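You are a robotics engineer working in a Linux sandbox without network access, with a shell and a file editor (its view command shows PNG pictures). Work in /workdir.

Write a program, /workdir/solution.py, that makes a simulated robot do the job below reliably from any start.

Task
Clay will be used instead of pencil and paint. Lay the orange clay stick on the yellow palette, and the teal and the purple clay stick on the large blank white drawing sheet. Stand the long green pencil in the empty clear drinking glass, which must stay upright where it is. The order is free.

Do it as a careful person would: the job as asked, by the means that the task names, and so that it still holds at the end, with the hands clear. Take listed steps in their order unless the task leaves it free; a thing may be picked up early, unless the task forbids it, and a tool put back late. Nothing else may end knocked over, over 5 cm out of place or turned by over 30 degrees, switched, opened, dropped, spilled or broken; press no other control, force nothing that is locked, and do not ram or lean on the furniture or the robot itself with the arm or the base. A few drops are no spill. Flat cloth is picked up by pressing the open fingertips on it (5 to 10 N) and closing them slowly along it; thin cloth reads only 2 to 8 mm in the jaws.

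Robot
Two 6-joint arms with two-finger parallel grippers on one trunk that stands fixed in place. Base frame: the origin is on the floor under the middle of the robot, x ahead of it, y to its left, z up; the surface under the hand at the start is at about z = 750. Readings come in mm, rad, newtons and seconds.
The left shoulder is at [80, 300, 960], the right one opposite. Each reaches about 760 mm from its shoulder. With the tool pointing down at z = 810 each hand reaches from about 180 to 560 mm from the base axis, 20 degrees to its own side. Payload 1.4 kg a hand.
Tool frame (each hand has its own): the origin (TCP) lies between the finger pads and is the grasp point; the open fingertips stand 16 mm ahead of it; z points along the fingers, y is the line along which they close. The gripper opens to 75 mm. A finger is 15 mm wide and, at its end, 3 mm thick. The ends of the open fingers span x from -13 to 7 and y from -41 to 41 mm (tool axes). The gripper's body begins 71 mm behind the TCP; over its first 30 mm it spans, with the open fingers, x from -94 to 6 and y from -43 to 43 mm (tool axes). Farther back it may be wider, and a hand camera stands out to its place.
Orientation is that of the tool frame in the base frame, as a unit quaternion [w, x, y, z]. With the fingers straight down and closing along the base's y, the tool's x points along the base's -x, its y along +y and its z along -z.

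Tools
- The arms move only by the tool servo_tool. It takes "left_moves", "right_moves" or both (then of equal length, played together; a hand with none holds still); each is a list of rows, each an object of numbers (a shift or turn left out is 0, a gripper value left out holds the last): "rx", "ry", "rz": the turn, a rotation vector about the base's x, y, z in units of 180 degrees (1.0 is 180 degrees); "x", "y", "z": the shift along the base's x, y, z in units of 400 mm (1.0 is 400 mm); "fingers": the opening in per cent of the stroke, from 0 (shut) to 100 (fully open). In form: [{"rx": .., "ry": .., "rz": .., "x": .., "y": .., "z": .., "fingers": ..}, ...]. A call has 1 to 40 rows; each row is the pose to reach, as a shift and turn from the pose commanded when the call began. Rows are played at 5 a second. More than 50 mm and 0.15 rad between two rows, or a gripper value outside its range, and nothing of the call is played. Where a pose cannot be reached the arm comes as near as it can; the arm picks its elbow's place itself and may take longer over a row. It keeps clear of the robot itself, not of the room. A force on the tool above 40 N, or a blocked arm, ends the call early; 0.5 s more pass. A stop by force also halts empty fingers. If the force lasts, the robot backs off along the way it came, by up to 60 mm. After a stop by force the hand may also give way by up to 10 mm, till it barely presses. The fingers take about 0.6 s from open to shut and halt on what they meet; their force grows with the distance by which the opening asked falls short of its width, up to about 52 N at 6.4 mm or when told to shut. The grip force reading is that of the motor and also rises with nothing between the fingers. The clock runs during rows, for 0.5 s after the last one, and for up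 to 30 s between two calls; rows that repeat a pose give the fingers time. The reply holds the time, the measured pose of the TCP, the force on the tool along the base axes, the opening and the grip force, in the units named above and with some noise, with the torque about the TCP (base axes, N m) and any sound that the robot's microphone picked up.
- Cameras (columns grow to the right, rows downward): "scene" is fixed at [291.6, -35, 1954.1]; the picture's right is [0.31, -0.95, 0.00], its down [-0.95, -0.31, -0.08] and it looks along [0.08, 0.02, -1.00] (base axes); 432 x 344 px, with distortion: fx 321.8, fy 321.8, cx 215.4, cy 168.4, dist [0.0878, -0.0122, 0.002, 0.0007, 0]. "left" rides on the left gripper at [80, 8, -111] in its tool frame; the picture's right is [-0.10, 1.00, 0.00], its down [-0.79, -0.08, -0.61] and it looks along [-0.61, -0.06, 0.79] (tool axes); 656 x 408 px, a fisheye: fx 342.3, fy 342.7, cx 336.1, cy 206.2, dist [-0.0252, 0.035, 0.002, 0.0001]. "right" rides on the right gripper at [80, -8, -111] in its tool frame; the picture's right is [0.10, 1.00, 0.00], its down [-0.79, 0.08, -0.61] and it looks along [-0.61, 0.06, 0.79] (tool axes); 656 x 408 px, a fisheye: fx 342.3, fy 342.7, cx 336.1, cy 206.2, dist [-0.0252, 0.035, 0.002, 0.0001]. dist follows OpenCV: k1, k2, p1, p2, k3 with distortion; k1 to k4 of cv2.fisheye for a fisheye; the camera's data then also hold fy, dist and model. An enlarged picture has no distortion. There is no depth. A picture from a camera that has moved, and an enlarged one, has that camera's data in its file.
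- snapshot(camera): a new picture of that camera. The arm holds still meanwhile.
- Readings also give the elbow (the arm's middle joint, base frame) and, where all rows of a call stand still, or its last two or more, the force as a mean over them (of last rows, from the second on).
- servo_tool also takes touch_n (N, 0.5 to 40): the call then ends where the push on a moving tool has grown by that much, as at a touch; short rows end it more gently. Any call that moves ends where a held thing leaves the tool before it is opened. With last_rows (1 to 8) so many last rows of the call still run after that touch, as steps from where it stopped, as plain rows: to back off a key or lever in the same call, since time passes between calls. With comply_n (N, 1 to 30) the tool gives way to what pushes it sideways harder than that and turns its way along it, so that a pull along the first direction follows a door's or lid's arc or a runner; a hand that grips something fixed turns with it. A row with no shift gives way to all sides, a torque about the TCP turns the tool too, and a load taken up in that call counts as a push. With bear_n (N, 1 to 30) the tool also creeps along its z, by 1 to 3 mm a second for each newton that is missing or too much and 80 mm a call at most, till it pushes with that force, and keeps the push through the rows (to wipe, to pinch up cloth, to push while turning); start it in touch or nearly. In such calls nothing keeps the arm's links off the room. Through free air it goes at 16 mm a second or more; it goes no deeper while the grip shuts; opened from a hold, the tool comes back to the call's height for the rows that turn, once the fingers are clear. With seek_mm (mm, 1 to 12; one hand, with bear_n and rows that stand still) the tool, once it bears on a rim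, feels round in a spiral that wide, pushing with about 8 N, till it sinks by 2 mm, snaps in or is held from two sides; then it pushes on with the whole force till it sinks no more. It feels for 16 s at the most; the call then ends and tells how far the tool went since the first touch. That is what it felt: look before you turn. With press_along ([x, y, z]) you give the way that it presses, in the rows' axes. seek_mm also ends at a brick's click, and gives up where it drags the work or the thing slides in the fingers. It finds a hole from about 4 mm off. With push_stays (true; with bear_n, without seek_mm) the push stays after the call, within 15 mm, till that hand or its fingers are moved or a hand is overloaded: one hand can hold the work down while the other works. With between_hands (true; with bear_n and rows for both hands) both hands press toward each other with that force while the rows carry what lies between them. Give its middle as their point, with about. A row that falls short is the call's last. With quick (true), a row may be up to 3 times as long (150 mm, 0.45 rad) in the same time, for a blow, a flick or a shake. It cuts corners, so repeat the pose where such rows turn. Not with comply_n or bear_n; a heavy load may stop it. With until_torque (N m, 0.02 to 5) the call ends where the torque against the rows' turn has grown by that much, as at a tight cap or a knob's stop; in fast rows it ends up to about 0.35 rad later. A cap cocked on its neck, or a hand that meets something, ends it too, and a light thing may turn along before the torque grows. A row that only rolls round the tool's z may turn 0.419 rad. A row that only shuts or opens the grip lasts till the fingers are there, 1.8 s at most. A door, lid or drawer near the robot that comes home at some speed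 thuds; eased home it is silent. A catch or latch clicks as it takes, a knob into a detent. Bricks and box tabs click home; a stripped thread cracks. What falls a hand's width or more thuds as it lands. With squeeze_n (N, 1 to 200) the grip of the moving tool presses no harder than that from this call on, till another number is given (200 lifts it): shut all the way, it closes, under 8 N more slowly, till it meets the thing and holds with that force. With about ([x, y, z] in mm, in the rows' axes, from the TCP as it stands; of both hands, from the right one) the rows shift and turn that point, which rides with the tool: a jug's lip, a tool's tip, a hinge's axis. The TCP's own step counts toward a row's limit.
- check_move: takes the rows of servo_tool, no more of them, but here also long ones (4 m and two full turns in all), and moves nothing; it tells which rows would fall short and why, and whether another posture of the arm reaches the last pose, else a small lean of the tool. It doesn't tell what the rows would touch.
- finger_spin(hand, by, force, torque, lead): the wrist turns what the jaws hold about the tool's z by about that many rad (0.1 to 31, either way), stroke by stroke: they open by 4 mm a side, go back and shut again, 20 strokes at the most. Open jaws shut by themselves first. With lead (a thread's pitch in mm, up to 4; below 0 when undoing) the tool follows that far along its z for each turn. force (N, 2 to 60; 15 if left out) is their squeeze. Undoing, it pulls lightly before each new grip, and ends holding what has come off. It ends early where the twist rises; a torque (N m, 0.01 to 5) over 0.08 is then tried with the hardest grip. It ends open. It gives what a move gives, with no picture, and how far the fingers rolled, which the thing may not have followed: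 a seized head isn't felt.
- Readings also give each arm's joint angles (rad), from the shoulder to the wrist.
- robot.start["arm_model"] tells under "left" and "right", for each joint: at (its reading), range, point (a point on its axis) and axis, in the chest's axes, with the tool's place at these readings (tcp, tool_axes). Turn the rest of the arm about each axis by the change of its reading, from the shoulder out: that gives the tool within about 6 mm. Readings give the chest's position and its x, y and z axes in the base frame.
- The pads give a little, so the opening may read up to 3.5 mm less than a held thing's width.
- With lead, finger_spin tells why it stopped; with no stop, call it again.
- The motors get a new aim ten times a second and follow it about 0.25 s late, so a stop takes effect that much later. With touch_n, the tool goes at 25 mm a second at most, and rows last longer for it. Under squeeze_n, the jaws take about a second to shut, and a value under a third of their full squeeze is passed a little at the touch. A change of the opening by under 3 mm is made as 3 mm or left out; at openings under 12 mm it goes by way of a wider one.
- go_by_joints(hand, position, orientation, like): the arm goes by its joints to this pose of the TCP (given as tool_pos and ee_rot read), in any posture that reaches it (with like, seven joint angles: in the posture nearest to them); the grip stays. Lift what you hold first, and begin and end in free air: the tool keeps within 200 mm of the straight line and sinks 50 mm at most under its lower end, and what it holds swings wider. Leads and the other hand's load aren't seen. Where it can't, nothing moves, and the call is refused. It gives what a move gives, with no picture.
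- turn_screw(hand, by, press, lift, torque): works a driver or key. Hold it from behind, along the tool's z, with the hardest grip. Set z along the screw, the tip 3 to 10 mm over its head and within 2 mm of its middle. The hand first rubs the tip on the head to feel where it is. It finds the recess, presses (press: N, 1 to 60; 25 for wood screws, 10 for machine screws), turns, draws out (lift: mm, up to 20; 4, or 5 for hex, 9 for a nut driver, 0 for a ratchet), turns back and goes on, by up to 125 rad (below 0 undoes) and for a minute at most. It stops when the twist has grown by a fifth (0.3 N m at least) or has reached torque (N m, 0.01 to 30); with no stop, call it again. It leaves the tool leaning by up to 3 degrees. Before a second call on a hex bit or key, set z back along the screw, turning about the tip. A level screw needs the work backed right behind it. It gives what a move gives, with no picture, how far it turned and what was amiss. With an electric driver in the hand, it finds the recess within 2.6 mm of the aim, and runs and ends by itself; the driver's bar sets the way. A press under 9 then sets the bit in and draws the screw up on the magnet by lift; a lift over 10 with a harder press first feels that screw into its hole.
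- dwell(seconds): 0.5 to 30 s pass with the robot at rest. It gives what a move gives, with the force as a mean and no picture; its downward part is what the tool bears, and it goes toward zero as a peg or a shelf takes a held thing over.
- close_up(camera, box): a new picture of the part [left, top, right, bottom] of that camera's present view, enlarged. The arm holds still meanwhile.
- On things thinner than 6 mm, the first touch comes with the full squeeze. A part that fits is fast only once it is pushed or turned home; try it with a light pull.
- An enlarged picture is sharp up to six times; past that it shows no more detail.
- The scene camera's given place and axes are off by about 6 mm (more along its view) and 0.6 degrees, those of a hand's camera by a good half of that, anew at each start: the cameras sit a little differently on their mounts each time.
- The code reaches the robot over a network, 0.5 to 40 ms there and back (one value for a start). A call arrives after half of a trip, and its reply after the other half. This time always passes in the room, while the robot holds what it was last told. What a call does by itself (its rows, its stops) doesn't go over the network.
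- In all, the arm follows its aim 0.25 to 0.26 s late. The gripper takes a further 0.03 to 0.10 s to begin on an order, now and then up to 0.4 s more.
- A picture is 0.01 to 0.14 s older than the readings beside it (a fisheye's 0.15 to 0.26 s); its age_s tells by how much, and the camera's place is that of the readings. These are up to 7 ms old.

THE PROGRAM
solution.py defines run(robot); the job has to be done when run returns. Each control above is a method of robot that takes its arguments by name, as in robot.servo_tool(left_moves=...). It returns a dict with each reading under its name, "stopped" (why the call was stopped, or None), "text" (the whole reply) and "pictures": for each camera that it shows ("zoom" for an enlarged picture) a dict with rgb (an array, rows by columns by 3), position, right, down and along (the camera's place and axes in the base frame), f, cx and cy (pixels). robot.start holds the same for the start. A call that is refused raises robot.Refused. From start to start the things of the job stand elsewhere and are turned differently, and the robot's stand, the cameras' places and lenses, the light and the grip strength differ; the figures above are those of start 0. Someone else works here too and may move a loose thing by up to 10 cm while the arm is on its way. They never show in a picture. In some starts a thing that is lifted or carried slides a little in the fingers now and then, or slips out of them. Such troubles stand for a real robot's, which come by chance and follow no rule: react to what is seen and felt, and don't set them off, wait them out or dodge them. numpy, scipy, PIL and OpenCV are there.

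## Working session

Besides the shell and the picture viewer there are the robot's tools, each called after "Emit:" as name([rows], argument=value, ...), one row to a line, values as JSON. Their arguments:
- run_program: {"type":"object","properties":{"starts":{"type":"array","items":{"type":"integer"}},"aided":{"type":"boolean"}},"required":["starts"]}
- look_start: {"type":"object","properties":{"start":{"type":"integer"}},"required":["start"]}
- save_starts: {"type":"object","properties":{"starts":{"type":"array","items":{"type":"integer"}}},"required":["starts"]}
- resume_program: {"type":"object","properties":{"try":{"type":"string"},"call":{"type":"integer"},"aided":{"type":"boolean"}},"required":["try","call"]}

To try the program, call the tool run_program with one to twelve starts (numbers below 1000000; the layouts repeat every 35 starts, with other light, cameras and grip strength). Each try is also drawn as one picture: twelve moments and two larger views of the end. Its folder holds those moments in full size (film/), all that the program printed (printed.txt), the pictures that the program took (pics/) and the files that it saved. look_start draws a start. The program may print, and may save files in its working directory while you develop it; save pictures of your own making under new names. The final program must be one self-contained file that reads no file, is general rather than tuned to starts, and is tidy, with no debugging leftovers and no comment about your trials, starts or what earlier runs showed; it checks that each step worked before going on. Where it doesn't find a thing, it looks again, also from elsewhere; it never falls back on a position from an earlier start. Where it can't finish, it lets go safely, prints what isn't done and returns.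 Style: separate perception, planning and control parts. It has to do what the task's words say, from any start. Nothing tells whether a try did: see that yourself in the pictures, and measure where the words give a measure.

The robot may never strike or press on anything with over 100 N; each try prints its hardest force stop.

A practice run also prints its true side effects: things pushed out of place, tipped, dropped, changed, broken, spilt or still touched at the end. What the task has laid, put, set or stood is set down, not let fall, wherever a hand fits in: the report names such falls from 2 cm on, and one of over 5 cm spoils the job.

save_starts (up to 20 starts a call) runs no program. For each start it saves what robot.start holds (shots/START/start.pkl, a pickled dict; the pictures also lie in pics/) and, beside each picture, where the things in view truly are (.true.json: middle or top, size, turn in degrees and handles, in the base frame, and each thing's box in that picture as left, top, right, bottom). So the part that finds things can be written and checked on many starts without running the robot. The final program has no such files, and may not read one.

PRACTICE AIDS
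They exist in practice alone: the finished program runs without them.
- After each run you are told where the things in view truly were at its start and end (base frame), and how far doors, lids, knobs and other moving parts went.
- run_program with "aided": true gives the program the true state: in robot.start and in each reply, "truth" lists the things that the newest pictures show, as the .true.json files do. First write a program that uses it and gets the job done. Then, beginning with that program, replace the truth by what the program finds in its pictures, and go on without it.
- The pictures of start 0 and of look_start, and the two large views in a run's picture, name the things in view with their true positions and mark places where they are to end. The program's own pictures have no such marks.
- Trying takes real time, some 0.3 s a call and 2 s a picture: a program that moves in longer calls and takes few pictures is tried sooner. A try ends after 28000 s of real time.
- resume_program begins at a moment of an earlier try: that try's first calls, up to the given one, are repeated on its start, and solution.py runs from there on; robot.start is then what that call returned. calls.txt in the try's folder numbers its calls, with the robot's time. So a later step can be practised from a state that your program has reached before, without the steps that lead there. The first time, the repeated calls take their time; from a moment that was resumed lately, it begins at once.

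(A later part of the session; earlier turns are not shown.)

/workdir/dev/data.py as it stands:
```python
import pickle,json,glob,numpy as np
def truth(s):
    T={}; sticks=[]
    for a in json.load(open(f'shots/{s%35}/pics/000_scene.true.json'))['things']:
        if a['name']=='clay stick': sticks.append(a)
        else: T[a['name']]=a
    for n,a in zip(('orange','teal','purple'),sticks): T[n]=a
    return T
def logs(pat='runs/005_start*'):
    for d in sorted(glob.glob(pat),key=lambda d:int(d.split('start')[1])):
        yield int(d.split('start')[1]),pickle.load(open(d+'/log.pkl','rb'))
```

```bash
cd /workdir && cat src/21_planning.py
```

```text
# ---------------------------------------------------------------- planning: grips, goals and routes

MAST = Vessel(np.array([0.0, 0.0, PLATE[1, 2]]), 40.0, 1000.0)
OWN_LANE, NEAR_THINGS = 430.0, 270.0
LOW_CLUTTER = 20.0
CARRY_HEIGHT = 40.0
HIGH_HOVER, LOW_HOVER = 70.0, 14.0
PENCIL_SLIDE, PENCIL_RELEASE = PENCIL_SIZE[0] / 2 - 32.0, 50.0
STICK_SLIDES = (0.0, -8.0, 8.0, -16.0, 16.0, -24.0, 24.0)
STICK_YAWS = np.radians([0, -14, 14, -28, 28])
GRIP_PITCHES = np.radians([0, -12, -24, 12, 22, 32, 40])
GRIP_ROLLS = np.radians([0, -7, 7, -13, 13])
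# The room between each finger and the bar, and what so little room costs.
FINGER_MARGINS = ((13.0, 0.0), (9.0, 0.7), (6.0, 2.0))
ABOVE_RIM = 32.0
PARK_HEIGHT = 985.0
LEAST_SLACK = 0.05
SHARES = np.linspace(0, 1, 25)[:, None]


def shortfall(value, good, bad, weight=1.0):
    """A cost that is zero at good and beyond, rises to the weight at bad, and is infinite past that."""
    return np.where(value < bad, np.inf, weight * (np.maximum(good - value, 0) / (good - bad)) ** 2)


def sight_gaps(camera, points, centres, radii):
    """For each point, by how much its line of sight to the camera misses the balls."""
    rays = unit(camera - points)[..., None, :, :]
    offsets = centres[..., None, :] - points[..., None, :, :]
    along = np.maximum((offsets * rays).sum(-1, keepdims=True), 0)
    return (norm(offsets - along * rays) - radii[:, None]).min(-2)


def tool_rotation(azimuth, pitch=0.0, roll=0.0):
    """Fingers down and the hand's camera behind them, seen along the azimuth; pitch tips the fingers forward."""
    return turn_about("z", azimuth) @ turn_about("x", roll) @ turn_about("y", -pitch) @ TOOL_DOWN


def hover(pose, distance):
    """A little higher, and drawn back along the fingers."""
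    return pose.shifted(12 * UP - distance * pose.R[..., 2])


def withdrawn(pose):
    """Drawn back level from a pencil that stands in the glass."""
    return pose.shifted(15 * UP - 75 * unit(pose.R[..., 2] * LEVEL))


@dataclass(frozen=True)
class Grip:
    """How the fingers take a bar that lies flat; the hand's camera is on the side away from the bar's axis.

    Roll and yaw keep the hand off an obstacle; the closing fingers then square the bar.
    """
    slide: float
    pitch: float
    roll: float = 0.0
    yaw: float = 0.0
    margin: float = 0.0

    def __getitem__(self, index):
        return Grip(self.slide[index], self.pitch[index], self.roll[index], self.yaw[index], self.margin[index])

    @property
    def squared(self):
        return Grip(self.slide, self.pitch)

    def opening(self, size):
        return size[1] / np.cos(self.yaw) + 22 * abs(np.tan(self.yaw)) + 2 * self.margin

    def pose(self, centre, azimuth, surface):
        """The pose with the fingertips level with the surface."""
        R = tool_rotation(azimuth + self.yaw, self.pitch, self.roll)
        p = (centre + np.asarray(self.slide)[..., None] * heading(azimuth) - R @ PINCH) * LEVEL
        return Pose(p + (surface - (R[..., 2, :] @ FINGERTIP.T).min(-1))[..., None] * UP, R)

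    def load(self, size):
        """The bar in the tool frame once the fingers have squared it, its axis pointing to the longer end."""
        bar = Bar(size[2] / 2 * UP, heading(0.0 if self.slide < 0 else np.pi), size)
        return bar.in_tool(self.squared.pose(np.zeros(3), np.array(0.0), 0.0))


@dataclass(frozen=True)
class Pick:
    cost: float
    colour: str
    hand: str
    bar: Bar
    grip: Grip
    surface: float
    clearance: float

    @property
    def pose(self):
        return self.grip.pose(self.bar.centre, azimuth_of(self.bar.axis), self.surface)

    @property
    def opening(self):
        return self.grip.opening(self.bar.size)

    @property
    def kind(self):
        return self.colour, self.hand, round(self.grip.pitch, 2)

    def taken_at(self, pose):
        return replace(self, grip=replace(self.grip, slide=(pose.to_base(PINCH) - self.bar.centre) @ self.bar.axis))

    def is_met_at(self, pose):
        """Whether fingers at that pose stand on both sides of the right part of the bar."""
        miss = pose.to_base(PINCH) - self.pose.to_base(PINCH)
        along = 6.0 if abs(self.grip.slide) > 12 else 10.0
        return (abs(miss @ np.transpose([self.bar.axis, np.cross(UP, self.bar.axis), UP]))
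                < [along, max(self.grip.margin - 3, 3.5), 7.0]).all()


@dataclass(frozen=True)
class Stance:
    """How a held pencil stands: the hand's turn round it, and its lean as a rotation vector."""
    azimuth: np.ndarray
    lean: np.ndarray

    def __getitem__(self, index):
        return Stance(self.azimuth[index], self.lean[index])

    def pose(self, load, low_end):
        across = unit(np.cross(load.axis, [0.0, 1.0, 0.0]))
        R = turn(self.lean) @ tool_rotation(self.azimuth) @ np.array([np.cross(across, load.axis), across, load.axis])
        return Pose(low_end - R @ load.at(load.size[0] / 2), R)

    def above(self, load, glass):
        return self.pose(load, glass.rim + ABOVE_RIM * UP)

    def seated(self, load, glass):
        return self.pose(load, glass.foot + GLASS_FLOOR * UP - np.cross(self.lean, 0.4 * glass.height * UP))


@dataclass(frozen=True)
class Insertion:
    cost: float
    look: Stance
    lower: Stance


@dataclass(frozen=True)
class Goal:
    cost: float
    pose: Pose


def cheapest(costs, poses):
    return Goal(costs.min(), poses[costs.argmin()]) if len(costs) and np.isfinite(costs.min()) else None


class Planner:
    """Plans for one arm while the other stands still. Till the glass is found, all below its height is solid."""

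    def __init__(self, arm, other_balls, camera, scene):
        self.arm, self.other_balls, self.camera, self.scene = arm, other_balls, camera, scene
        self.vessels, self.landmarks = [MAST, *scene.vessels()], scene.landmarks()
        self.floor = TABLE_Z + LOW_CLUTTER + (0.0 if scene.glass else GLASS_HEIGHT)

    def clearance(self, centres, radii):
        """From tall things, from the robot itself, and from the unknown space away from the job."""
        gaps = [vessel.distance(centres) for vessel in self.vessels] + [box_distance(centres, PLATE) + 8]
        gaps += [norm(centres - centre) - radius for centre, radius in zip(*self.other_balls)]
        known = [OWN_LANE - abs(centres[..., 1])] + [NEAR_THINGS - norm((centres - point)[..., :2])
                                                     for point in self.landmarks]
        return (np.min([*gaps, np.max(known, 0)], 0) - radii).min(-1)

    def clearance_at(self, poses, in_tool, wanted=True):
        """The clearance at each of the wanted poses; those out of reach have none."""
        result = np.zeros(len(poses.p))
        reached = (self.arm.reach(poses) > 0) & wanted
        if reached.any():
            result[reached] = self.clearance(*self.arm.balls(self.arm.posture(poses[reached]), in_tool))
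        return result

    def reach_cost(self, *poses):
        return shortfall(np.min([self.arm.reach(pose) for pose in poses], 0), 0.4, LEAST_SLACK, 5)

    def picks(self, colour):
        """Ways to take that bar, the cheapest first, one for each pitch and end."""
        bar, palette, picks = self.scene.bars[colour], self.scene.areas.get("palette"), {}
        surface = palette.z if palette and palette.margin(bar.centre) > 0 else TABLE_Z
        for side, yaw in product((bar, replace(bar, axis=-bar.axis)), [0.0] if colour == "green" else STICK_YAWS):
            for margin, margin_cost in FINGER_MARGINS:
                slides = [PENCIL_SLIDE, -PENCIL_SLIDE] if colour == "green" else STICK_SLIDES
                grips = Grip(*combinations(slides, GRIP_PITCHES, GRIP_ROLLS, [yaw], [margin]))
                costs, clearance = self.grip_costs(colour, side, grips, surface)
                for i in np.flatnonzero(np.isfinite(costs)):
                    kind = (grips.pitch[i], grips.slide[i] if colour == "green" else 0)
                    if kind not in picks or costs[i] + margin_cost < picks[kind].cost:
                        picks[kind] = Pick(costs[i] + margin_cost, colour, self.arm.hand, side, grips[i], surface,
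                                           clearance[i])
        return sorted(picks.values(), key=lambda pick: pick.cost)

    def grip_costs(self, colour, bar, grips, surface):
        """Costs and clearances of grips that share one opening."""
        poses, opening = grips.pose(bar.centre, azimuth_of(bar.axis), surface), grips[0].opening(bar.size)
        costs = (self.reach_cost(poses, hover(poses, HIGH_HOVER), poses.shifted(CARRY_HEIGHT * UP))
                 + (grips.pitch / 0.6) ** 2 + (grips.yaw / 0.25) ** 2
                 + ((grips.roll / 0.06) ** 2 if colour == "green" else (grips.roll / 0.09) ** 2 + (grips.slide / 16) ** 2))
        tips = [poses.to_base([x, side * (opening / 2 + 2), 16]) for x in (-13, -3, 7) for side in (-1, 1)]
        costs += shortfall(np.maximum(self.scene.gap_to_others(np.array(tips), colour).min(0), -4), 12, -4, 12)
        if grips.yaw[0]:
            ends = [poses.to_base(PINCH) + (end - grips.slide)[:, None] * heading(azimuth_of(bar.axis) + grips.yaw)
                    for end in np.linspace(-0.5, 0.5, 3) * bar.size[0]]
            room = np.min([vessel.distance(np.array(ends)).min(0) for vessel in self.vessels], 0) - bar.size[1] / 2
            costs += shortfall(room, 15, 3, 3)
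        open_to, balls = np.isfinite(costs), self.arm.hand_balls(opening)
        clearance = np.minimum(self.clearance_at(poses, balls, open_to),
                               self.clearance_at(hover(poses, LOW_HOVER), balls, open_to))
        arriving = self.clearance_at(hover(poses, HIGH_HOVER), self.arm.hand_balls(opening + 20), clearance > 4)
        return costs + shortfall(clearance, 50, 4, 14) + shortfall(arriving, 60, 12, 7), clearance

    def spot(self, pick, area):
        """The pose at which the picked bar lies on the area, well inside it and apart from other things."""
        colour, grip, size, coming_from = pick.colour, pick.grip, pick.bar.size, pick.pose
        centres = area.deep_points(18, max(area.depth.max() - 70, 35))
        index, azimuth = combinations(np.arange(len(centres)), np.radians(np.arange(0, 360, 15)))
        poses = grip.squared.pose(centres[index], azimuth, area.z)
        outline = centres[index] + np.linspace(-0.5, 0.5, 5)[:, None, None] * size[0] * heading(azimuth)
        others = [bar.distance(outline).min(0) for other, bar in self.scene.bars.items() if other != colour]
        if area.z == TABLE_Z:
            others.append(-self.scene.clutter.margin(outline).max(0))
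        costs = (self.reach_cost(poses, poses.shifted(CARRY_HEIGHT * UP))
                 + shortfall(area.margin(outline).min(0), 70, 20, 6) + sum(shortfall(gap, 50, 22, 5) for gap in others)
                 + norm(poses.p - coming_from.p) / 400 + norm(poses.turn_from(coming_from)) / 4)
        best = np.argsort(costs)[:300]
        clearance = self.clearance_at(poses[best], self.arm.hand_balls(size[1] + 18))
        return cheapest(costs[best] + shortfall(clearance, 60, 20, 8), poses[best])

    def sight_cost(self, poses, load):
        """What speaks against these poses if the scene camera is to show the pencil's low end and the rim."""
        centres, radii = self.arm.balls(self.arm.posture(poses), self.arm.hand_balls(load.size[1]))
        low_green = poses.to_base(load.at(PENCIL_GREEN / 2))[:, None]
        end_gap = sight_gaps(self.camera, low_green, centres, radii)[:, 0]
        rim_seen = (sight_gaps(self.camera, self.scene.glass.rim_points(12), centres, radii) > 14).mean(-1)
        return shortfall(end_gap, 32, 13, 5) + shortfall(rim_seen, 0.8, 0.0, 4)

    def insertion(self, load):
        """How to hold the pencil for a look at its low end, and how to lower it into the glass."""
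        glass = self.scene.glass
        azimuth, *lean = combinations(np.radians(np.arange(0, 360, 7.5)), *[np.radians([0, -6, 6])] * 2, [0.0])
        stances = Stance(azimuth, np.stack(lean, -1))
        above, seated = stances.above(load, glass), stances.seated(load, glass)
        costs = self.reach_cost(above, seated, withdrawn(seated)) + (norm(stances.lean) / 0.08) ** 2
        for poses, gap in ((above, load.size[1]), (seated, PENCIL_RELEASE), (withdrawn(seated), PENCIL_RELEASE)):
            costs += shortfall(self.clearance_at(poses, self.arm.hand_balls(gap)), 35, 8, 3)
        swing, *more = combinations(np.radians([0, -15, 15]), *[np.radians([0, -10, 10, -20, 20])] * 2, [0.0])
        more, plans = np.stack(more, -1), []
        for i in np.argsort(costs)[:min(14, np.isfinite(costs).sum())]:
            looks = Stance(azimuth[i] + swing, stances.lean[i] + more)
            poses = looks.above(load, glass)
            total = (costs[i] + self.reach_cost(poses) + self.sight_cost(poses, load) + (norm(more) / 0.22) ** 2
                     + (swing / 0.3) ** 2 + shortfall(self.clearance_at(poses, self.arm.hand_balls(0.0)), 50, 20, 3))
            if np.isfinite(total.min()):
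                plans.append(Insertion(total.min(), looks[total.argmin()], stances[i]))
        return min(plans, key=lambda plan: plan.cost, default=None)

    def finish_cost(self, pick):
        """What it costs to bring the bar to its goal after this pick."""
        if pick.colour == "green":
            plan = self.insertion(pick.grip.load(pick.bar.size))
        else:
            plan = self.spot(pick, self.scene.areas[GOALS[pick.colour]])
        return plan.cost if plan else np.inf

    def best_pick(self, colour, handicap, to_beat):
        """The pick that is cheapest together with what follows it and with its handicap."""
        best = None
        picks = [replace(pick, cost=pick.cost + handicap(pick)) for pick in self.picks(colour)]
        for pick in sorted(picks, key=lambda pick: pick.cost):
            if pick.cost >= to_beat:
                break
            cost = pick.cost + self.finish_cost(pick)
            if cost < to_beat:
                best, to_beat = replace(pick, cost=cost), cost
        return best

    def parking_poses(self, radii):
        radius, azimuth = combinations(radii, np.radians(np.arange(-80, 81, 16)))
        return Pose(self.arm.base + radius[:, None] * heading(azimuth) + PARK_HEIGHT * UP, tool_rotation(azimuth))

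    def hiding(self, poses, points):
        """The share of the points that the arm hides from the scene camera."""
        return (sight_gaps(self.camera, points, *self.arm.balls(self.arm.posture(poses), HAND_HULL)) < 12).mean(-1)

    def way_to_park(self, start, points, in_tool):
        """The route to a drawn-in pose that hides few of the points; none if the arm is as well off where it is."""
        poses = self.parking_poses([150.0, 210.0])
        hiding = self.hiding(poses, points)
        costs = (40 * hiding + abs(self.arm.posture(poses)[:, 0]) / 3 + self.reach_cost(poses) / 5
                 + shortfall(self.clearance_at(poses, in_tool), 50, 22, 3))
        parked = start.p[2] > PARK_HEIGHT - 25 and norm((start.p - self.arm.base) * LEVEL) < 230
        for i in np.argsort(costs)[:min(6, np.isfinite(costs).sum())]:
            if parked and self.hiding(start, points) <= hiding[i]:
                break
            legs = self.route(start, poses[i], in_tool)
            if legs:
                return legs
        return []

    def lookout(self, point, earlier):
        """A pose from which the hand's camera shows that point beyond the fingertips, unlike the earlier poses."""
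        distance, *degrees = combinations([420, 360, 300], range(0, 360, 15), range(-20, 51, 10), range(-20, 21, 10))
        R = tool_rotation(*np.radians(degrees))
        rays = R @ CLEAR_RAY
        poses = Pose(point - distance[:, None] * rays - R @ HAND_CAMERA, R)
        costs = (self.reach_cost(poses) / 2 + shortfall(-rays[:, 2], 1.0, 0.7, 6) + (R[:, 2, 1] / 0.3) ** 2
                 + (420 - distance) / 35 + sum(4 * (R[:, :, 1] @ pose.R[:, 1]) ** 2 for pose in earlier))
        clearance = self.clearance_at(poses, self.arm.hand_balls(FULL_OPENING), np.isfinite(costs))
        return cheapest(costs + shortfall(clearance, 70, 30, 4), poses)

    def plain_routes(self, start, goal):
        """Routes of three legs: up, across and down."""
        first, last = self.arm.posture(start), self.arm.posture(goal)
        swept = self.arm.pose(first + (last - first) * SHARES)
        way = goal.p - start.p
        inward = unit((self.arm.base - (start.p + goal.p) / 2) * LEVEL)
        sideways = np.cross(UP, unit(way * LEVEL))
        bulges = [np.zeros(3)] + [size * sideways for size in (60, -60, 130, -130)] + [90 * inward, 180 * inward]
        heights = [0.0] + [z for z in (830, 880, 940, 1000, 1060, 1120) if z > min(start.p[2], goal.p[2]) + 15]
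        for line, bulge, height in product((start.p + way * SHARES, swept.p), bulges, heights):
            up, down = (max(height - end.p[2], 0) * UP for end in (start, goal))
            across = line + up + (down - up) * SHARES + np.sin(np.pi * SHARES) * bulge
            yield [start.shifted(up * SHARES[::4]), Pose(across, swept.R), goal.shifted(down * SHARES[::-4])]

    def bent_routes(self, start, goal):
        """Routes on which each joint swings out in its own way."""
        first, last = self.arm.posture(start), self.arm.posture(goal)
        waves = np.sin(np.pi * SHARES * [1, 2]) * [0.35, 0.12]
        for sizes in np.random.default_rng(0).normal(size=(1500, 2, len(first))):
            yield [self.arm.pose(first + (last - first) * SHARES + waves @ sizes)]

    def route(self, start, goal, in_tool, lift_cost=0.0):
        """Legs of poses that lead clear of everything, or None."""
        for routes in (self.plain_routes, self.bent_routes):
            options, best = [], (np.inf, None)
            for legs in routes(start, goal):
                path = Pose.joined(*legs)
                lift = path.p[:, 2].max() - max(start.p[2], goal.p[2])
                options.append((norm(np.diff(path.p, axis=0)).sum() + lift_cost * lift, path, legs))
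            for cost, path, legs in sorted(options, key=lambda option: option[0]):
                if cost < best[0]:
                    best = min(best, (cost + self.route_risk(path, in_tool), legs), key=lambda option: option[0])
            if best[1]:
                return best[1]
        return None

    def route_risk(self, poses, in_tool):
        """A cost, in mm of way, for coming near to things; infinite if the poses can't be followed."""
        slack, posture = self.arm.reach(poses), self.arm.posture(poses)
        if slack.min() < min(LEAST_SLACK, slack[0] - 0.01) or abs(np.diff(posture, axis=0)).max() > 0.5:
            return np.inf
        centres, radii = self.arm.balls(posture, in_tool)
        clearance = self.clearance(centres, radii)
        height = (centres[..., 2] - radii).min(-1) - self.floor
        if any(gap.min() < min(least, gap[0] - 3, gap[-1] - 3) for gap, least in ((clearance, 20), (height, 12))):
            return np.inf
        risk = sum((np.maximum(lack, 0)) ** 2 for lack in ((55 - clearance) / 15, (0.2 - slack) / 0.1, (16 - height) / 5))
        return risk[1:] @ norm(np.diff(centres, axis=0)).max(-1)
```

```bash
cd /workdir && cat src/30_control.py src/40_task.py
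```

```text
# ---------------------------------------------------------------- control

FREE_STEP, CARRY_STEP, FINE_STEP, TURN_STEP = 32.0, 20.0, 8.0, 0.1
FEEL_STEP, LIGHT_TOUCH, FIRM_TOUCH = 3.0, 2.0, 4.5
STICK_SQUEEZE, PENCIL_SQUEEZE = 5.0, 20.0


class Link:
    """The connection to the robot, with its newest readings."""

    def __init__(self, robot):
        self.robot, self.readings = robot, robot.start

    def wait(self, seconds):
        self.readings = self.robot.dwell(seconds=seconds)

    def servo(self, **arguments):
        try:
            self.readings = self.robot.servo_tool(**arguments)
        except self.robot.Refused as refusal:
            raise Trouble(f"a move was refused: {refusal}") from refusal
        if self.readings["stopped"]:
            raise Trouble(f"a move was stopped: {self.readings['stopped']}")


def resampled(path, step):
    """The path in even steps that are short enough for rows, beginning with its first pose."""
    effort = np.maximum(norm(np.diff(path.p, axis=0)) / step, norm(path[1:].turn_from(path[:-1])) / TURN_STEP)
    along = np.r_[0, np.cumsum(effort + 1e-4)]
    marks = np.linspace(0, along[-1], int(np.ceil(along[-1])) + 1)
    return Pose(np.stack([np.interp(marks, along, values) for values in path.p.T], -1),
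                Slerp(along, Rotation.from_matrix(path.R))(marks).as_matrix())


class Hand:
    """Moves one hand. The soft arm lags behind its commands, so every move is reckoned from the measured pose."""

    def __init__(self, link, name):
        self.link, self.name, self.arm = link, name, Arm(link.robot.start, name)
        self.load = None

    @property
    def pose(self):
        w, x, y, z = self.link.readings[f"{self.name}_ee_rot"]
        return Pose(np.array(self.link.readings[f"{self.name}_tool_pos"], float),
                    Rotation.from_quat([x, y, z, w]).as_matrix())

    @property
    def gap(self):
        return self.link.readings[f"{self.name}_finger_gap"]

    @property
    def outline(self):
        return self.arm.hand_balls(self.gap, self.load)

    def balls(self, in_tool):
        return self.arm.balls(self.arm.posture(self.pose), in_tool)

    def holds(self, bar):
        return 2.5 < self.gap < max(bar.size[1:]) + 5

    def _play(self, rows, **options):
        self.link.servo(**{f"{self.name}_moves": rows}, **options)
        if self.load and not self.holds(self.load):
            raise Trouble("the load has left the fingers")

    def follow(self, path, step=None):
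        poses = resampled(Pose.joined(self.pose, path), step or (CARRY_STEP if self.load else FREE_STEP))
        for first in range(0, len(poses.p) - 1, 40):
            part = poses[first + 1:first + 41]
            values = np.hstack([(part.p - poses.p[first]) / 400, part.turn_from(poses[first]) / np.pi])
            self._play([dict(zip(("x", "y", "z", "rx", "ry", "rz"), row)) for row in values.tolist()])

    def shift(self, shift):
        self.follow(self.pose.shifted(shift), FINE_STEP)

    def travel(self, legs):
        for leg in legs:
            if norm(np.ptp(leg.p, axis=0)) > 3 or norm(leg[-1].turn_from(leg[0])) > 0.03:
                self.follow(leg)
        if legs and not self.is_at(legs[-1][-1], 35):
            raise Trouble("the hand did not arrive")

    def is_at(self, goal, tolerance):
        return norm(goal.p - self.pose.p) < tolerance and norm(goal.turn_from(self.pose)) < tolerance / 80

    def settle(self, goal, tolerance=2.5):
        """Go straight to a pose nearby, and correct what friction leaves."""
        for _ in range(4):
            if self.is_at(goal, tolerance):
                return
            self.follow(goal, FINE_STEP)
        if not self.is_at(goal, 12):
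            raise Trouble("the hand does not get to its place")

    def touch_down(self, goal, press):
        """Sink onto whatever lies at about the goal, till the command is so many mm ahead of the hand.

        Friction also halts the hand, and shows as a force; so a halt counts later if it is early or the force is low.
        Returns how far above the goal the hand was stopped.
        """
        self.settle(goal.shifted(10 * UP), 3.5)
        pressed = 0.0
        while True:
            before, force = self.pose.p, self.link.readings[f"{self.name}_wrist_force"][2]
            height = before[2] - goal.p[2]
            if pressed >= (press if force > 9 else press + np.clip(height - 1, 0, 7) if force > 2.5 else 18):
                break
            if height < -32:
                raise Trouble("nothing bears the hand")
            self.shift(-FEEL_STEP * UP + (0.0 if pressed else 0.5) * (goal.p - before) * LEVEL)
            sunk = before[2] - self.pose.p[2]
            pressed = pressed + FEEL_STEP - max(sunk, 0) if sunk < FEEL_STEP / 2 else 0.0
        self.shift(pressed * UP)
        return height

    def lift(self):
        self.settle(self.pose.shifted(CARRY_HEIGHT * UP), 7)

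    def rise_to(self, z):
        """Creep up till the hand is no lower than that."""
        for _ in range(4):
            if self.pose.p[2] < z:
                self.shift(2.0 * UP)

    def set_opening(self, opening):
        self.load = None
        self._play([{"fingers": 100 * min(opening / FULL_OPENING, 1.0)}])

    def grip(self, load):
        squeeze = PENCIL_SQUEEZE if load.size == PENCIL_SIZE else STICK_SQUEEZE
        for _ in range(4):
            before = self.gap
            self._play([{"fingers": 0.0}], squeeze_n=squeeze)
            if before - self.gap < 1.0:
                break
        if not self.holds(load):
            raise Trouble("the fingers did not get hold of it")
        self.load = load


# ---------------------------------------------------------------- the job

NAMES = {"orange": "orange clay stick", "teal": "teal clay stick", "purple": "purple clay stick", "green": "pencil"}
MOST_ROUNDS, MOST_SEARCHES, MOST_DELIVERIES = 20, 2, 3


class Job:
    """Looks, picks the next thing, brings it to its goal, and looks again, till all is seen to be done."""

    def __init__(self, robot):
        self.link = Link(robot)
        self.hands = {name: Hand(self.link, name) for name in HANDS}
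        self.eyes = Eyes(robot, list(self.hands.values()))
        self.scene = Scene()
        self.table = None
        self.pick = None
        self.sightings = {}
        self.fallen = set()
        self.attempts = Counter()
        self.searches = self.deliveries = 0

    def planner(self, hand):
        other, = (other for other in self.hands.values() if other is not hand)
        return Planner(hand.arm, other.balls(HAND_HULL), self.eyes.overview.position, self.scene)

    def travel(self, hand, goal):
        legs = self.planner(hand).route(hand.pose, goal, hand.outline, 4.0 if hand.load else 0.0)
        if not legs:
            raise Trouble("there is no clear way")
        hand.travel(legs)

    # Looking

    def stand_clear(self, points):
        """Park the arms where they hide few of the points."""
        for hand in self.hands.values():
            hand.travel(self.planner(hand).way_to_park(hand.pose, points, hand.outline))

    def survey(self):
        """Look at the places of the things, and at the whole table if that does not show them all."""
        table, rims = (TopView(*WORKSPACE, z, 1.25) for z in (TABLE_Z + STICK_SIZE[2] / 2, TABLE_Z + GLASS_HEIGHT))
        everywhere = self.eyes.workspace()
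        known = everywhere[self.scene.covers(everywhere)]
        for wanted in (known, everywhere) if len(known) > 3 else (everywhere,):
            for _ in range(3):
                wanted = wanted[~table.sees(wanted)]
                if len(wanted) < 3:
                    break
                self.stand_clear(wanted)
                for picture in self.eyes.close_ups(wanted):
                    table.add(picture)
                    rims.add(picture)
                if table.sees(wanted).sum() < 3:
                    break
            scene = Scene.read(table, rims, self.eyes.overview.position, self.scene)
            if scene.complete or self.holder():
                break
        self.scene, self.table = scene.filled_in(self.scene, self.sightings), table
        if "sheet" not in scene.areas and not self.holder():
            self.search_for_sheet()

    def overlook(self, point, earlier):
        """A top view round that point by a hand's camera, fitted to the survey; its pose joins the earlier ones."""
        goals = [(self.planner(hand).lookout(point, earlier), hand) for hand in self.hands.values()]
        for goal, hand in sorted((pair for pair in goals if pair[0]), key=lambda pair: pair[0].cost):
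            legs = self.planner(hand).route(hand.pose, goal.pose, hand.outline)
            if legs:
                hand.travel(legs)
                earlier.append(goal.pose)
                view = fitted_view(self.eyes.from_hand(hand), self.table, point)
                self.stand_clear(self.scene.landmarks())
                return view
        return None

    def search_for_sheet(self):
        """In bright light only the hands' cameras tell the sheet from the table. Each look asks for less."""
        expected, earlier = self.scene.likely_sheet(self.table), []
        for least_score in (0.19, 0.15, 0.11, 0.0):
            view = self.overlook(expected, earlier)
            sheet = view and find_sheet(view, self.table, expected, least_score, play=3)
            if sheet:
                self.scene = self.scene.with_areas(sheet=sheet)
                return

    def search_for_bar(self, colour):
        """Look over the table with the hands' cameras, first where the scene camera shows nothing."""
        x, y = combinations([200.0, 380.0, 560.0], np.linspace(-400, 560, 5))
        points = np.stack([x, y, np.full_like(x, TABLE_Z)], -1)
        hidden = self.table.points(~self.table.seen)[::200]
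        for point in sorted(points, key=lambda point: -(norm(hidden - point) < 150).sum()):
            view = self.overlook(point, [])
            bar = view and find_bar(view, colour, 0.4)
            if bar and norm(bar.centre - point) < 260:
                self.sightings[colour] = bar
                return
        raise Trouble(f"the {NAMES[colour]} is not to be seen")

    def sight(self, hand, pick, search=False):
        """The pick, moved to where the hand's camera shows its bar; None if it does not."""
        picture, size = self.eyes.from_hand(hand), pick.bar.size
        bar = replace(pick.bar, centre=pick.bar.centre * LEVEL + (pick.surface + size[2] / 2) * UP)
        if search:
            found = find_bar(TopView.around(bar.centre, 150, 0.8, picture), pick.colour, 0.2) or bar
            bar = replace(found.facing(bar.axis), size=size)
        bar = fit_outline(picture, pick.colour, bar, pick.grip.slide)
        return bar and replace(pick, bar=bar, surface=bar.centre[2] - size[2] / 2)

    def check_glass(self):
        """Make sure, as far as the arms leave it in view, that the glass is still where the plans have it."""
        glass = self.scene.glass
        view = TopView.around(glass.rim, 150, 1.0, self.eyes.close_up(glass.rim, 4))
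        found = find_glass(view)
        if norm(found.foot - glass.foot) > 12 if found else view.sees(glass.rim_points()).mean() > 0.9:
            raise Trouble("the glass is not where it was")

    def recalibrate(self, shift):
        self.eyes.shift = self.eyes.shift + shift * LEVEL
        self.scene = self.scene.shifted(shift * LEVEL)

    # Picking

    def undone(self):
        return [colour for colour in GOALS if colour in self.fallen or not self.scene.is_done(colour)]

    def holder(self):
        return next((hand for hand in self.hands.values() if hand.load), None)

    def handicap(self, pick):
        """The pencil comes last, as it makes the glass a bigger obstacle; what has failed often is put off too."""
        tries = [sum(count for kind, count in self.attempts.items() if kind[:n] == pick.kind[:n]) for n in (1, 2, 3)]
        return 35.0 * (pick.colour == "green") + np.maximum(np.array(tries) - [2, 2, 1], 0) @ [2.0, 2.0, 3.0]

    def choose(self):
        best = None
        for colour, hand in product(self.undone(), self.hands.values()):
            if colour in self.scene.bars and self.scene.has_goal(colour):
                best = self.planner(hand).best_pick(colour, self.handicap, best.cost if best else np.inf) or best
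        return best

    def approach(self, hand, pick):
        """Hover over the bar and see it from there. A great difference may be a move or the scene camera's error."""
        hand.set_opening(pick.opening + 20)
        self.travel(hand, hover(pick.pose, HIGH_HOVER))
        seen = self.sight(hand, pick, search=True)
        self.sightings.pop(pick.colour, None)
        if not seen:
            raise Trouble(f"the {NAMES[pick.colour]} is not where it was")
        shift = (seen.pose.p - pick.pose.p) * LEVEL
        tolerance = np.clip(pick.clearance - 12, 10, 16 if self.eyes.shift.any() else 30)
        if norm(shift) < tolerance and seen.bar.axis @ pick.bar.axis > np.cos(0.2):
            self.check_glass()
            return seen
        self.sightings[pick.colour] = seen.bar
        self.stand_clear(pick.bar.points())
        picture = self.eyes.close_up(pick.bar.centre, 2.5)
        again = find_bar(TopView.around(pick.bar.centre, 200, 1.25, picture), pick.colour)
        if again and norm(again.centre - pick.bar.centre) < 4 and norm(shift) < 55:
            self.recalibrate(shift)
        raise Trouble(f"the {NAMES[pick.colour]} lies elsewhere than expected")

    def straddle(self, hand, pick):
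        """Bring the open fingers down on both sides of the bar; the result has the height at which they touched."""
        hand.set_opening(pick.opening)
        for _ in range(4):
            hand.settle(hover(pick.pose, LOW_HOVER), 4)
            aimed, pick = pick, self.sight(hand, pick)
            if not pick or norm(pick.pose.p - aimed.pose.p) > 28:
                raise Trouble(f"the {NAMES[aimed.colour]} has moved")
            felt = replace(pick, surface=pick.surface + hand.touch_down(pick.pose, FIRM_TOUCH))
            pick = self.sight(hand, felt) or felt
            if pick.is_met_at(hand.pose):
                return replace(pick.taken_at(hand.pose), surface=felt.surface)
        raise Trouble(f"the fingers do not get round the {NAMES[pick.colour]}")

    def fetch(self, planned):
        hand = self.hands[planned.hand]
        self.attempts[planned.kind] += 1
        self.pick = pick = self.straddle(hand, self.approach(hand, planned))
        self.recalibrate(pick.bar.at(planned.grip.slide) - planned.bar.at(planned.grip.slide))
        if pick.grip.roll:
            hand.shift(-(pick.opening - pick.bar.size[1]) / 2 * abs(pick.grip.roll) * UP)
        elif pick.colour != "green":
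            hand.rise_to(pick.pose.p[2] + 1)
        hand.grip(pick.grip.load(pick.bar.size))
        hand.lift()

    # Putting down

    def set_down(self, hand, pose):
        hand.touch_down(pose, LIGHT_TOUCH)
        hand.set_opening(hand.gap + 18)
        hand.lift()

    def lay_stick(self, hand):
        goal = GOALS[self.pick.colour]
        spot = self.planner(hand).spot(self.pick, self.scene.areas[goal])
        if not spot:
            raise Trouble(f"no spot on the {goal} is within reach")
        self.travel(hand, spot.pose.shifted((CARRY_HEIGHT - 8) * UP))
        stick = hand.load.in_base(spot.pose)
        view = TopView.around(stick.centre, 70, 1.0, self.eyes.from_hand(hand))
        if not is_free(view, stick, self.pick.colour):
            raise Trouble(f"the spot on the {goal} has changed")
        self.check_glass()
        self.set_down(hand, spot.pose)

    def measure_pencil(self, hand):
        """Correct the held pencil's direction and the glass's place by one picture that shows both."""
        glass, pencil = self.scene.glass, hand.load.in_base(hand.pose)
        picture = self.eyes.close_up(glass.rim, 5)
        view = TopView.around(glass.rim, 110, 0.8, picture)
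        found = find_glass(view, 0.45)
        if norm(found.foot - glass.foot) > 10 if found else view.sees(glass.rim_points()).mean() > 0.5:
            raise Trouble("the glass is not where it was")
        end = find_pencil_end(picture, pencil)
        if end is None:
            raise Trouble("the pencil's low end is not to be seen")
        held_at = pencil.at(-abs(self.pick.grip.slide))
        axis = unit(end - held_at)
        hand.load = Bar(held_at + axis * abs(self.pick.grip.slide), axis, pencil.size).in_tool(hand.pose)
        self.scene = replace(self.scene, glass=found or glass)

    def stand_pencil(self, hand):
        plan = self.planner(hand).insertion(hand.load)
        if not plan:
            raise Trouble("the pencil can't be brought over the glass")
        self.check_glass()
        self.travel(hand, plan.look.above(hand.load, self.scene.glass).shifted(15 * UP))
        for _ in range(5):
            hand.settle(plan.look.above(hand.load, self.scene.glass), 4)
            self.measure_pencil(hand)
            if norm((hand.load.in_base(hand.pose).at(PENCIL_SIZE[0] / 2) - self.scene.glass.rim) * LEVEL) < 7:
                break
        else:
            raise Trouble("the pencil does not come to rest over the glass")
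        above, seated = plan.lower.above(hand.load, self.scene.glass), plan.lower.seated(hand.load, self.scene.glass)
        hand.settle(above, 4)
        try:
            for share in (0.35, 0.7):
                hand.settle(above.shifted(share * (seated.p - above.p)), 5)
            if hand.touch_down(seated, LIGHT_TOUCH) > 25:
                raise Trouble("the pencil does not reach the bottom of the glass")
        except Trouble:
            self.drop_lost_load(hand)
            hand.follow(above, FINE_STEP)
            raise
        hand.set_opening(PENCIL_RELEASE)
        self.scene = replace(self.scene, pencil_stands=True)
        hand.follow(withdrawn(hand.pose), FINE_STEP)

    # The whole

    def raise_hands(self):
        for hand in self.hands.values():
            hand.follow(hand.pose.shifted(max(PARK_HEIGHT - hand.pose.p[2], 0) * UP))

    def drop_lost_load(self, hand):
        if hand.load and not hand.holds(hand.load):
            hand.load = None
            if self.pick.colour != "green":
                self.fallen.add(self.pick.colour)

    def recover(self):
        """After trouble, find out what the fingers still hold, and bring the hands off the table."""
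        if self.holder():
            self.link.wait(1.5)
        for hand in self.hands.values():
            self.drop_lost_load(hand)
            if hand.pose.p[2] < TABLE_Z + CARRY_HEIGHT:
                if not hand.load:
                    hand.set_opening(hand.gap + 12)
                hand.lift()

    def put_back(self, hand):
        """Lay what is held where it was taken, but with the fingers square to the table."""
        pose = replace(self.pick, grip=replace(self.pick.grip, roll=0.0)).pose
        self.travel(hand, pose.shifted(CARRY_HEIGHT * UP))
        self.set_down(hand, pose)

    def advance(self):
        """Bring one thing to its goal; False if there is no way to begin."""
        if not self.holder():
            pick = self.choose()
            missing = [colour for colour in self.undone() if colour not in self.scene.bars]
            if missing and self.searches < MOST_SEARCHES and (not pick or pick.colour == "green"):
                self.searches += 1
                self.search_for_bar(missing[0])
                return True
            if not pick:
                return False
            self.deliveries = 0
            self.fetch(pick)
        self.deliveries += 1
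        if self.deliveries > MOST_DELIVERIES:
            self.put_back(self.holder())
        else:
            (self.stand_pencil if self.pick.colour == "green" else self.lay_stick)(self.holder())
        self.fallen.discard(self.pick.colour)
        return True

    def work(self):
        idle = 0
        for _ in range(MOST_ROUNDS):
            try:
                self.recover()
                self.survey()
                if not self.holder() and not self.undone():
                    return
                idle = 0 if self.advance() else idle + 1
                if idle > 1:
                    return
            except Trouble as trouble:
                print(f"Looking again, as {trouble}.")

    def wind_up(self):
        """Put back what is still held, take the hands away, and tell what is not done."""
        try:
            self.recover()
            if self.holder():
                self.put_back(self.holder())
            self.stand_clear(self.scene.landmarks())
        except Trouble as trouble:
            print(f"Could not clear away, as {trouble}.")
        for colour in self.undone():
            print(f"Not done: the {NAMES[colour]} has not been seen at the {GOALS[colour]}.")


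def run(robot):
    job = Job(robot)
    job.raise_hands()
    job.work()
    job.wind_up()
```

```bash
cd /workdir && cat dev/replay.py dev/fake.py dev/t_plan.py dev/t_route.py dev/t_scene.py; ls; ls /tmp/views | head -50; ls runs 2>/dev/null | head
```

```text
"""rebuild survey views from a run's log"""
import sys; sys.path[:0]=['/workdir','/workdir/dev']
import numpy as np,cv2,pickle
import solution as S
from pics import run
class FakeRobot:
    Refused=RuntimeError
    def __init__(s,suffix):
        s.L,s.pic,s.state=run(suffix); n=int(suffix.split('start')[1]); s.start=pickle.load(open(f'/workdir/shots/{n%35}/start.pkl','rb'))
def job(suffix,i,shift=(0,0,0)):
    r=FakeRobot(suffix); j=S.Job(r); j.link.readings=r.state(i); j.eyes.shift=np.array(shift,float); return j
def picture(j,i):
    r=j.link.robot; j.link.readings=r.state(i)
    if r.L[i][0]=='snapshot':
        r.snapshot=lambda **k:{'pictures':{k['camera']:r.pic(i)}}; return j.eyes.from_hand(j.hands[r.L[i][1]['camera']])
    r.close_up=lambda **k:{'pictures':{'zoom':r.pic(i)}}
    return j.eyes._without_arms(j.eyes._enlarge(np.array([100,100]),2.5),14)
def views(j,a,b):
    table,rims=(S.TopView(*S.WORKSPACE,z,1.25) for z in (755,882))
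    for i in range(a,b):
        if j.link.robot.L[i][0]=='close_up': p=picture(j,i); table.add(p); rims.add(p)
    return table,rims,p.position
def img(view,lo=0.,hi=1.1): return (np.clip((view.rgb*view.seen[...,None]-lo)/(hi-lo),0,1)[...,::-1]*255).astype(np.uint8)
def cached(n,M=S):
    ds,cam=pickle.load(open(f'/tmp/views/{n}.pkl','rb')); out=[]
    for d,z in zip(ds,(755,882)):
        v=M.TopView(*M.WORKSPACE,z,1.25); g=v.grid; v.__dict__.update(d); v.grid=g; out.append(v)
    return (*out,cam)
def cached_starts():
    import glob; return sorted(int(f.split('/')[-1][:-4]) for f in glob.glob('/tmp/views/*.pkl'))
"""Scene from the truth (offline)."""
import numpy as np,pickle,cv2
from data import truth
def bar_of(S,a):
    if 'corners' in a:
        c=np.array(a['corners']); d=max((c[1]-c[0],c[3]-c[0]),key=np.linalg.norm); return S.Bar(np.array(a['centre']),S.unit(d*S.LEVEL),S.STICK_SIZE)
    return S.Bar(np.array(a['centre']),S.heading(np.radians(a['yaw'])),S.PENCIL_SIZE)
def scene(S,T):
    grid=S.Grid(np.array([100.,-600,750]),2.5); P=grid.point(np.moveaxis(np.indices((304,544)),0,-1))
    bars={c:bar_of(S,T[k]) for c,k in (('orange','orange'),('teal','teal'),('purple','purple'),('green','pencil'))}
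    sh=bar_of(S,T['drawing sheet']); sh=S.replace(sh,size=S.SHEET_SIZE)
    pal=92-S.norm((P-T['paint palette']['centre'])[...,:2])
    ph=S.Bar(np.array(T['mobile phone']['centre']),S.heading(np.radians(T['mobile phone']['yaw'])),(153,71))
    g=S.Vessel(np.array(T['water glass']['centre'])*S.LEVEL+750*S.UP,31.,132.,.04)
    jugs=[S.Vessel(np.array(T['water jug']['centre'])*S.LEVEL+750*S.UP,90.,130.)] if 'water jug' in T else []
    return S.Scene(bars,{'palette':S.Area(S.Grid(np.array([100.,-600,762]),2.5),pal-5),'sheet':S.Area(grid,-sh.distance(P))},g,jugs,S.Area(grid,np.maximum(pal,-ph.distance(P))),False)
def setup(S,s):
    st=pickle.load(open(f'shots/{s%35}/start.pkl','rb')); A={h:S.Arm(st,h) for h in S.HANDS}
    return st,A,np.array(st['pictures']['scene']['position'])
def planners(S,A,cam,sc):
    out={}
    for h,o in (('left','right'),('right','left')):
        a=A[o]; p=S.Pose(a.base+[180,0,985],S.TOOL_DOWN)
        out[h]=S.Planner(A[h],a.balls(a.posture(p),S.HAND_HULL),cam,sc)
    return out
import sys,time; sys.path.insert(0,'dev')
import lib,fake,numpy as np
from data import truth
S=lib.load()
for s in eval(sys.argv[1]):
    st,A,cam=fake.setup(S,s); sc=fake.scene(S,truth(s)); P=fake.planners(S,A,cam,sc); o=[]; t0=time.time()
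    for c in S.GOALS:
        best=None
        for h in S.HANDS:
            best=P[h].best_pick(c,lambda p:0,best.cost if best else np.inf) or best
        if best: g=best.grip; o.append(f"{c[:2]}:{best.hand[0]} {best.cost:4.1f} c{best.clearance:2.0f} p{np.degrees(g.pitch):.0f} r{np.degrees(g.roll):.0f} s{g.slide:.0f} y{np.degrees(g.yaw):.0f} m{g.margin:.0f}".ljust(37))
        else: o.append((c[:2]+' NONE').ljust(37))
    print(f'{s:2}',''.join(o),round(time.time()-t0,1))
import sys,time; sys.path[:0]=['dev']
from replay import *
import fake; from data import truth
j=job('008_start37',174); j.scene=fake.scene(S,truth(2)); h=j.hands['right']
h.load=S.Bar(np.array([56.9,0,27.3]),S.unit(np.array([.98,0,.21])),S.PENCIL_SIZE)
P=j.planner(h); plan=P.insertion(h.load); goal=plan.look.above(h.load,j.scene.glass).shifted(15*S.UP)
print(goal.p,np.degrees(h.arm.posture(h.pose)).round(),np.degrees(h.arm.posture(goal)).round(),np.degrees(h.arm.limits).round().T, h.arm.reach(h.pose),h.arm.reach(goal))
for name in ('plain_routes','bent_routes'):
    t=time.time(); rs=[P.route_risk(S.Pose.joined(*l),h.outline) for l in getattr(P,name)(h.pose,goal)]; print(name,np.isfinite(rs).sum(),len(rs),np.min(rs),time.time()-t)
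t=time.time(); legs=P.route(h.pose,goal,h.outline,4.); print(time.time()-t)
path=S.Pose.joined(*legs); c,r=h.arm.balls(h.arm.posture(path),h.outline)
print(np.c_[path.p,P.clearance(c,r),(c[...,2]-r).min(-1),h.arm.reach(path)*100].round()[::2])
import sys,time; sys.path.insert(0,'dev')
from replay import cached,cached_starts
from data import *; import lib,cv2,fake
from multiprocessing import Pool
S=lib.load([("\n    return best[1]","\n    SC.append(round(float(best[0]),2))\n    return best[1]")]); S.SC=[]
def one(s):
    T=truth(s); V,Rm,cam=cached(s,S); S.SC.clear(); o=[]; t0=time.time()
    sc=S.Scene.read(V,Rm,cam,S.Scene()); t1=time.time()
    for n,k in (('orange','orange'),('teal','teal'),('purple','purple'),('green','pencil')):
        b=sc.bars.get(n); o.append(f"{n[:2]}{np.round(b.centre-T[k]['centre'])[:2].astype(int)}{b.size[1]:.0f}" if b else n[:2]+' -')
    for n,f in(('paint palette','palette'),('drawing sheet','sheet')):
        a=sc.areas.get(f); o.append(f"{n[:2]}{np.round(a.middle-T[n]['centre'])[:2].astype(int)}" if a else n[:2]+' -')
    g=sc.glass; o.append(f"gl{np.round(g.foot-T['water glass']['centre'])[:2].astype(int)}" if g else 'gl -')
    return f"{s} {' '.join(o)} j{len(sc.jugs)} {'STANDS' if sc.pencil_stands else ''}{S.SC} {t1-t0:.1f}s"
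if __name__=='__main__': print('\n'.join(Pool(2).map(one,[int(a) for a in sys.argv[1:]] or cached_starts())))
dev
pics
runs
shots
solution.py
src
start0
viz
1.pkl
10.pkl
12.pkl
13.pkl
18.pkl
2.pkl
21.pkl
22.pkl
24.pkl
29.pkl
3.pkl
31.pkl
34.pkl
35.pkl
37.pkl
45.pkl
5.pkl
56.pkl
57.pkl
69.pkl
7.pkl
71.pkl
75.pkl
94.pkl
003_start7
004_start0
005_start1
005_start10
005_start12
005_start18
005_start2
005_start22
005_start24
005_start29
```

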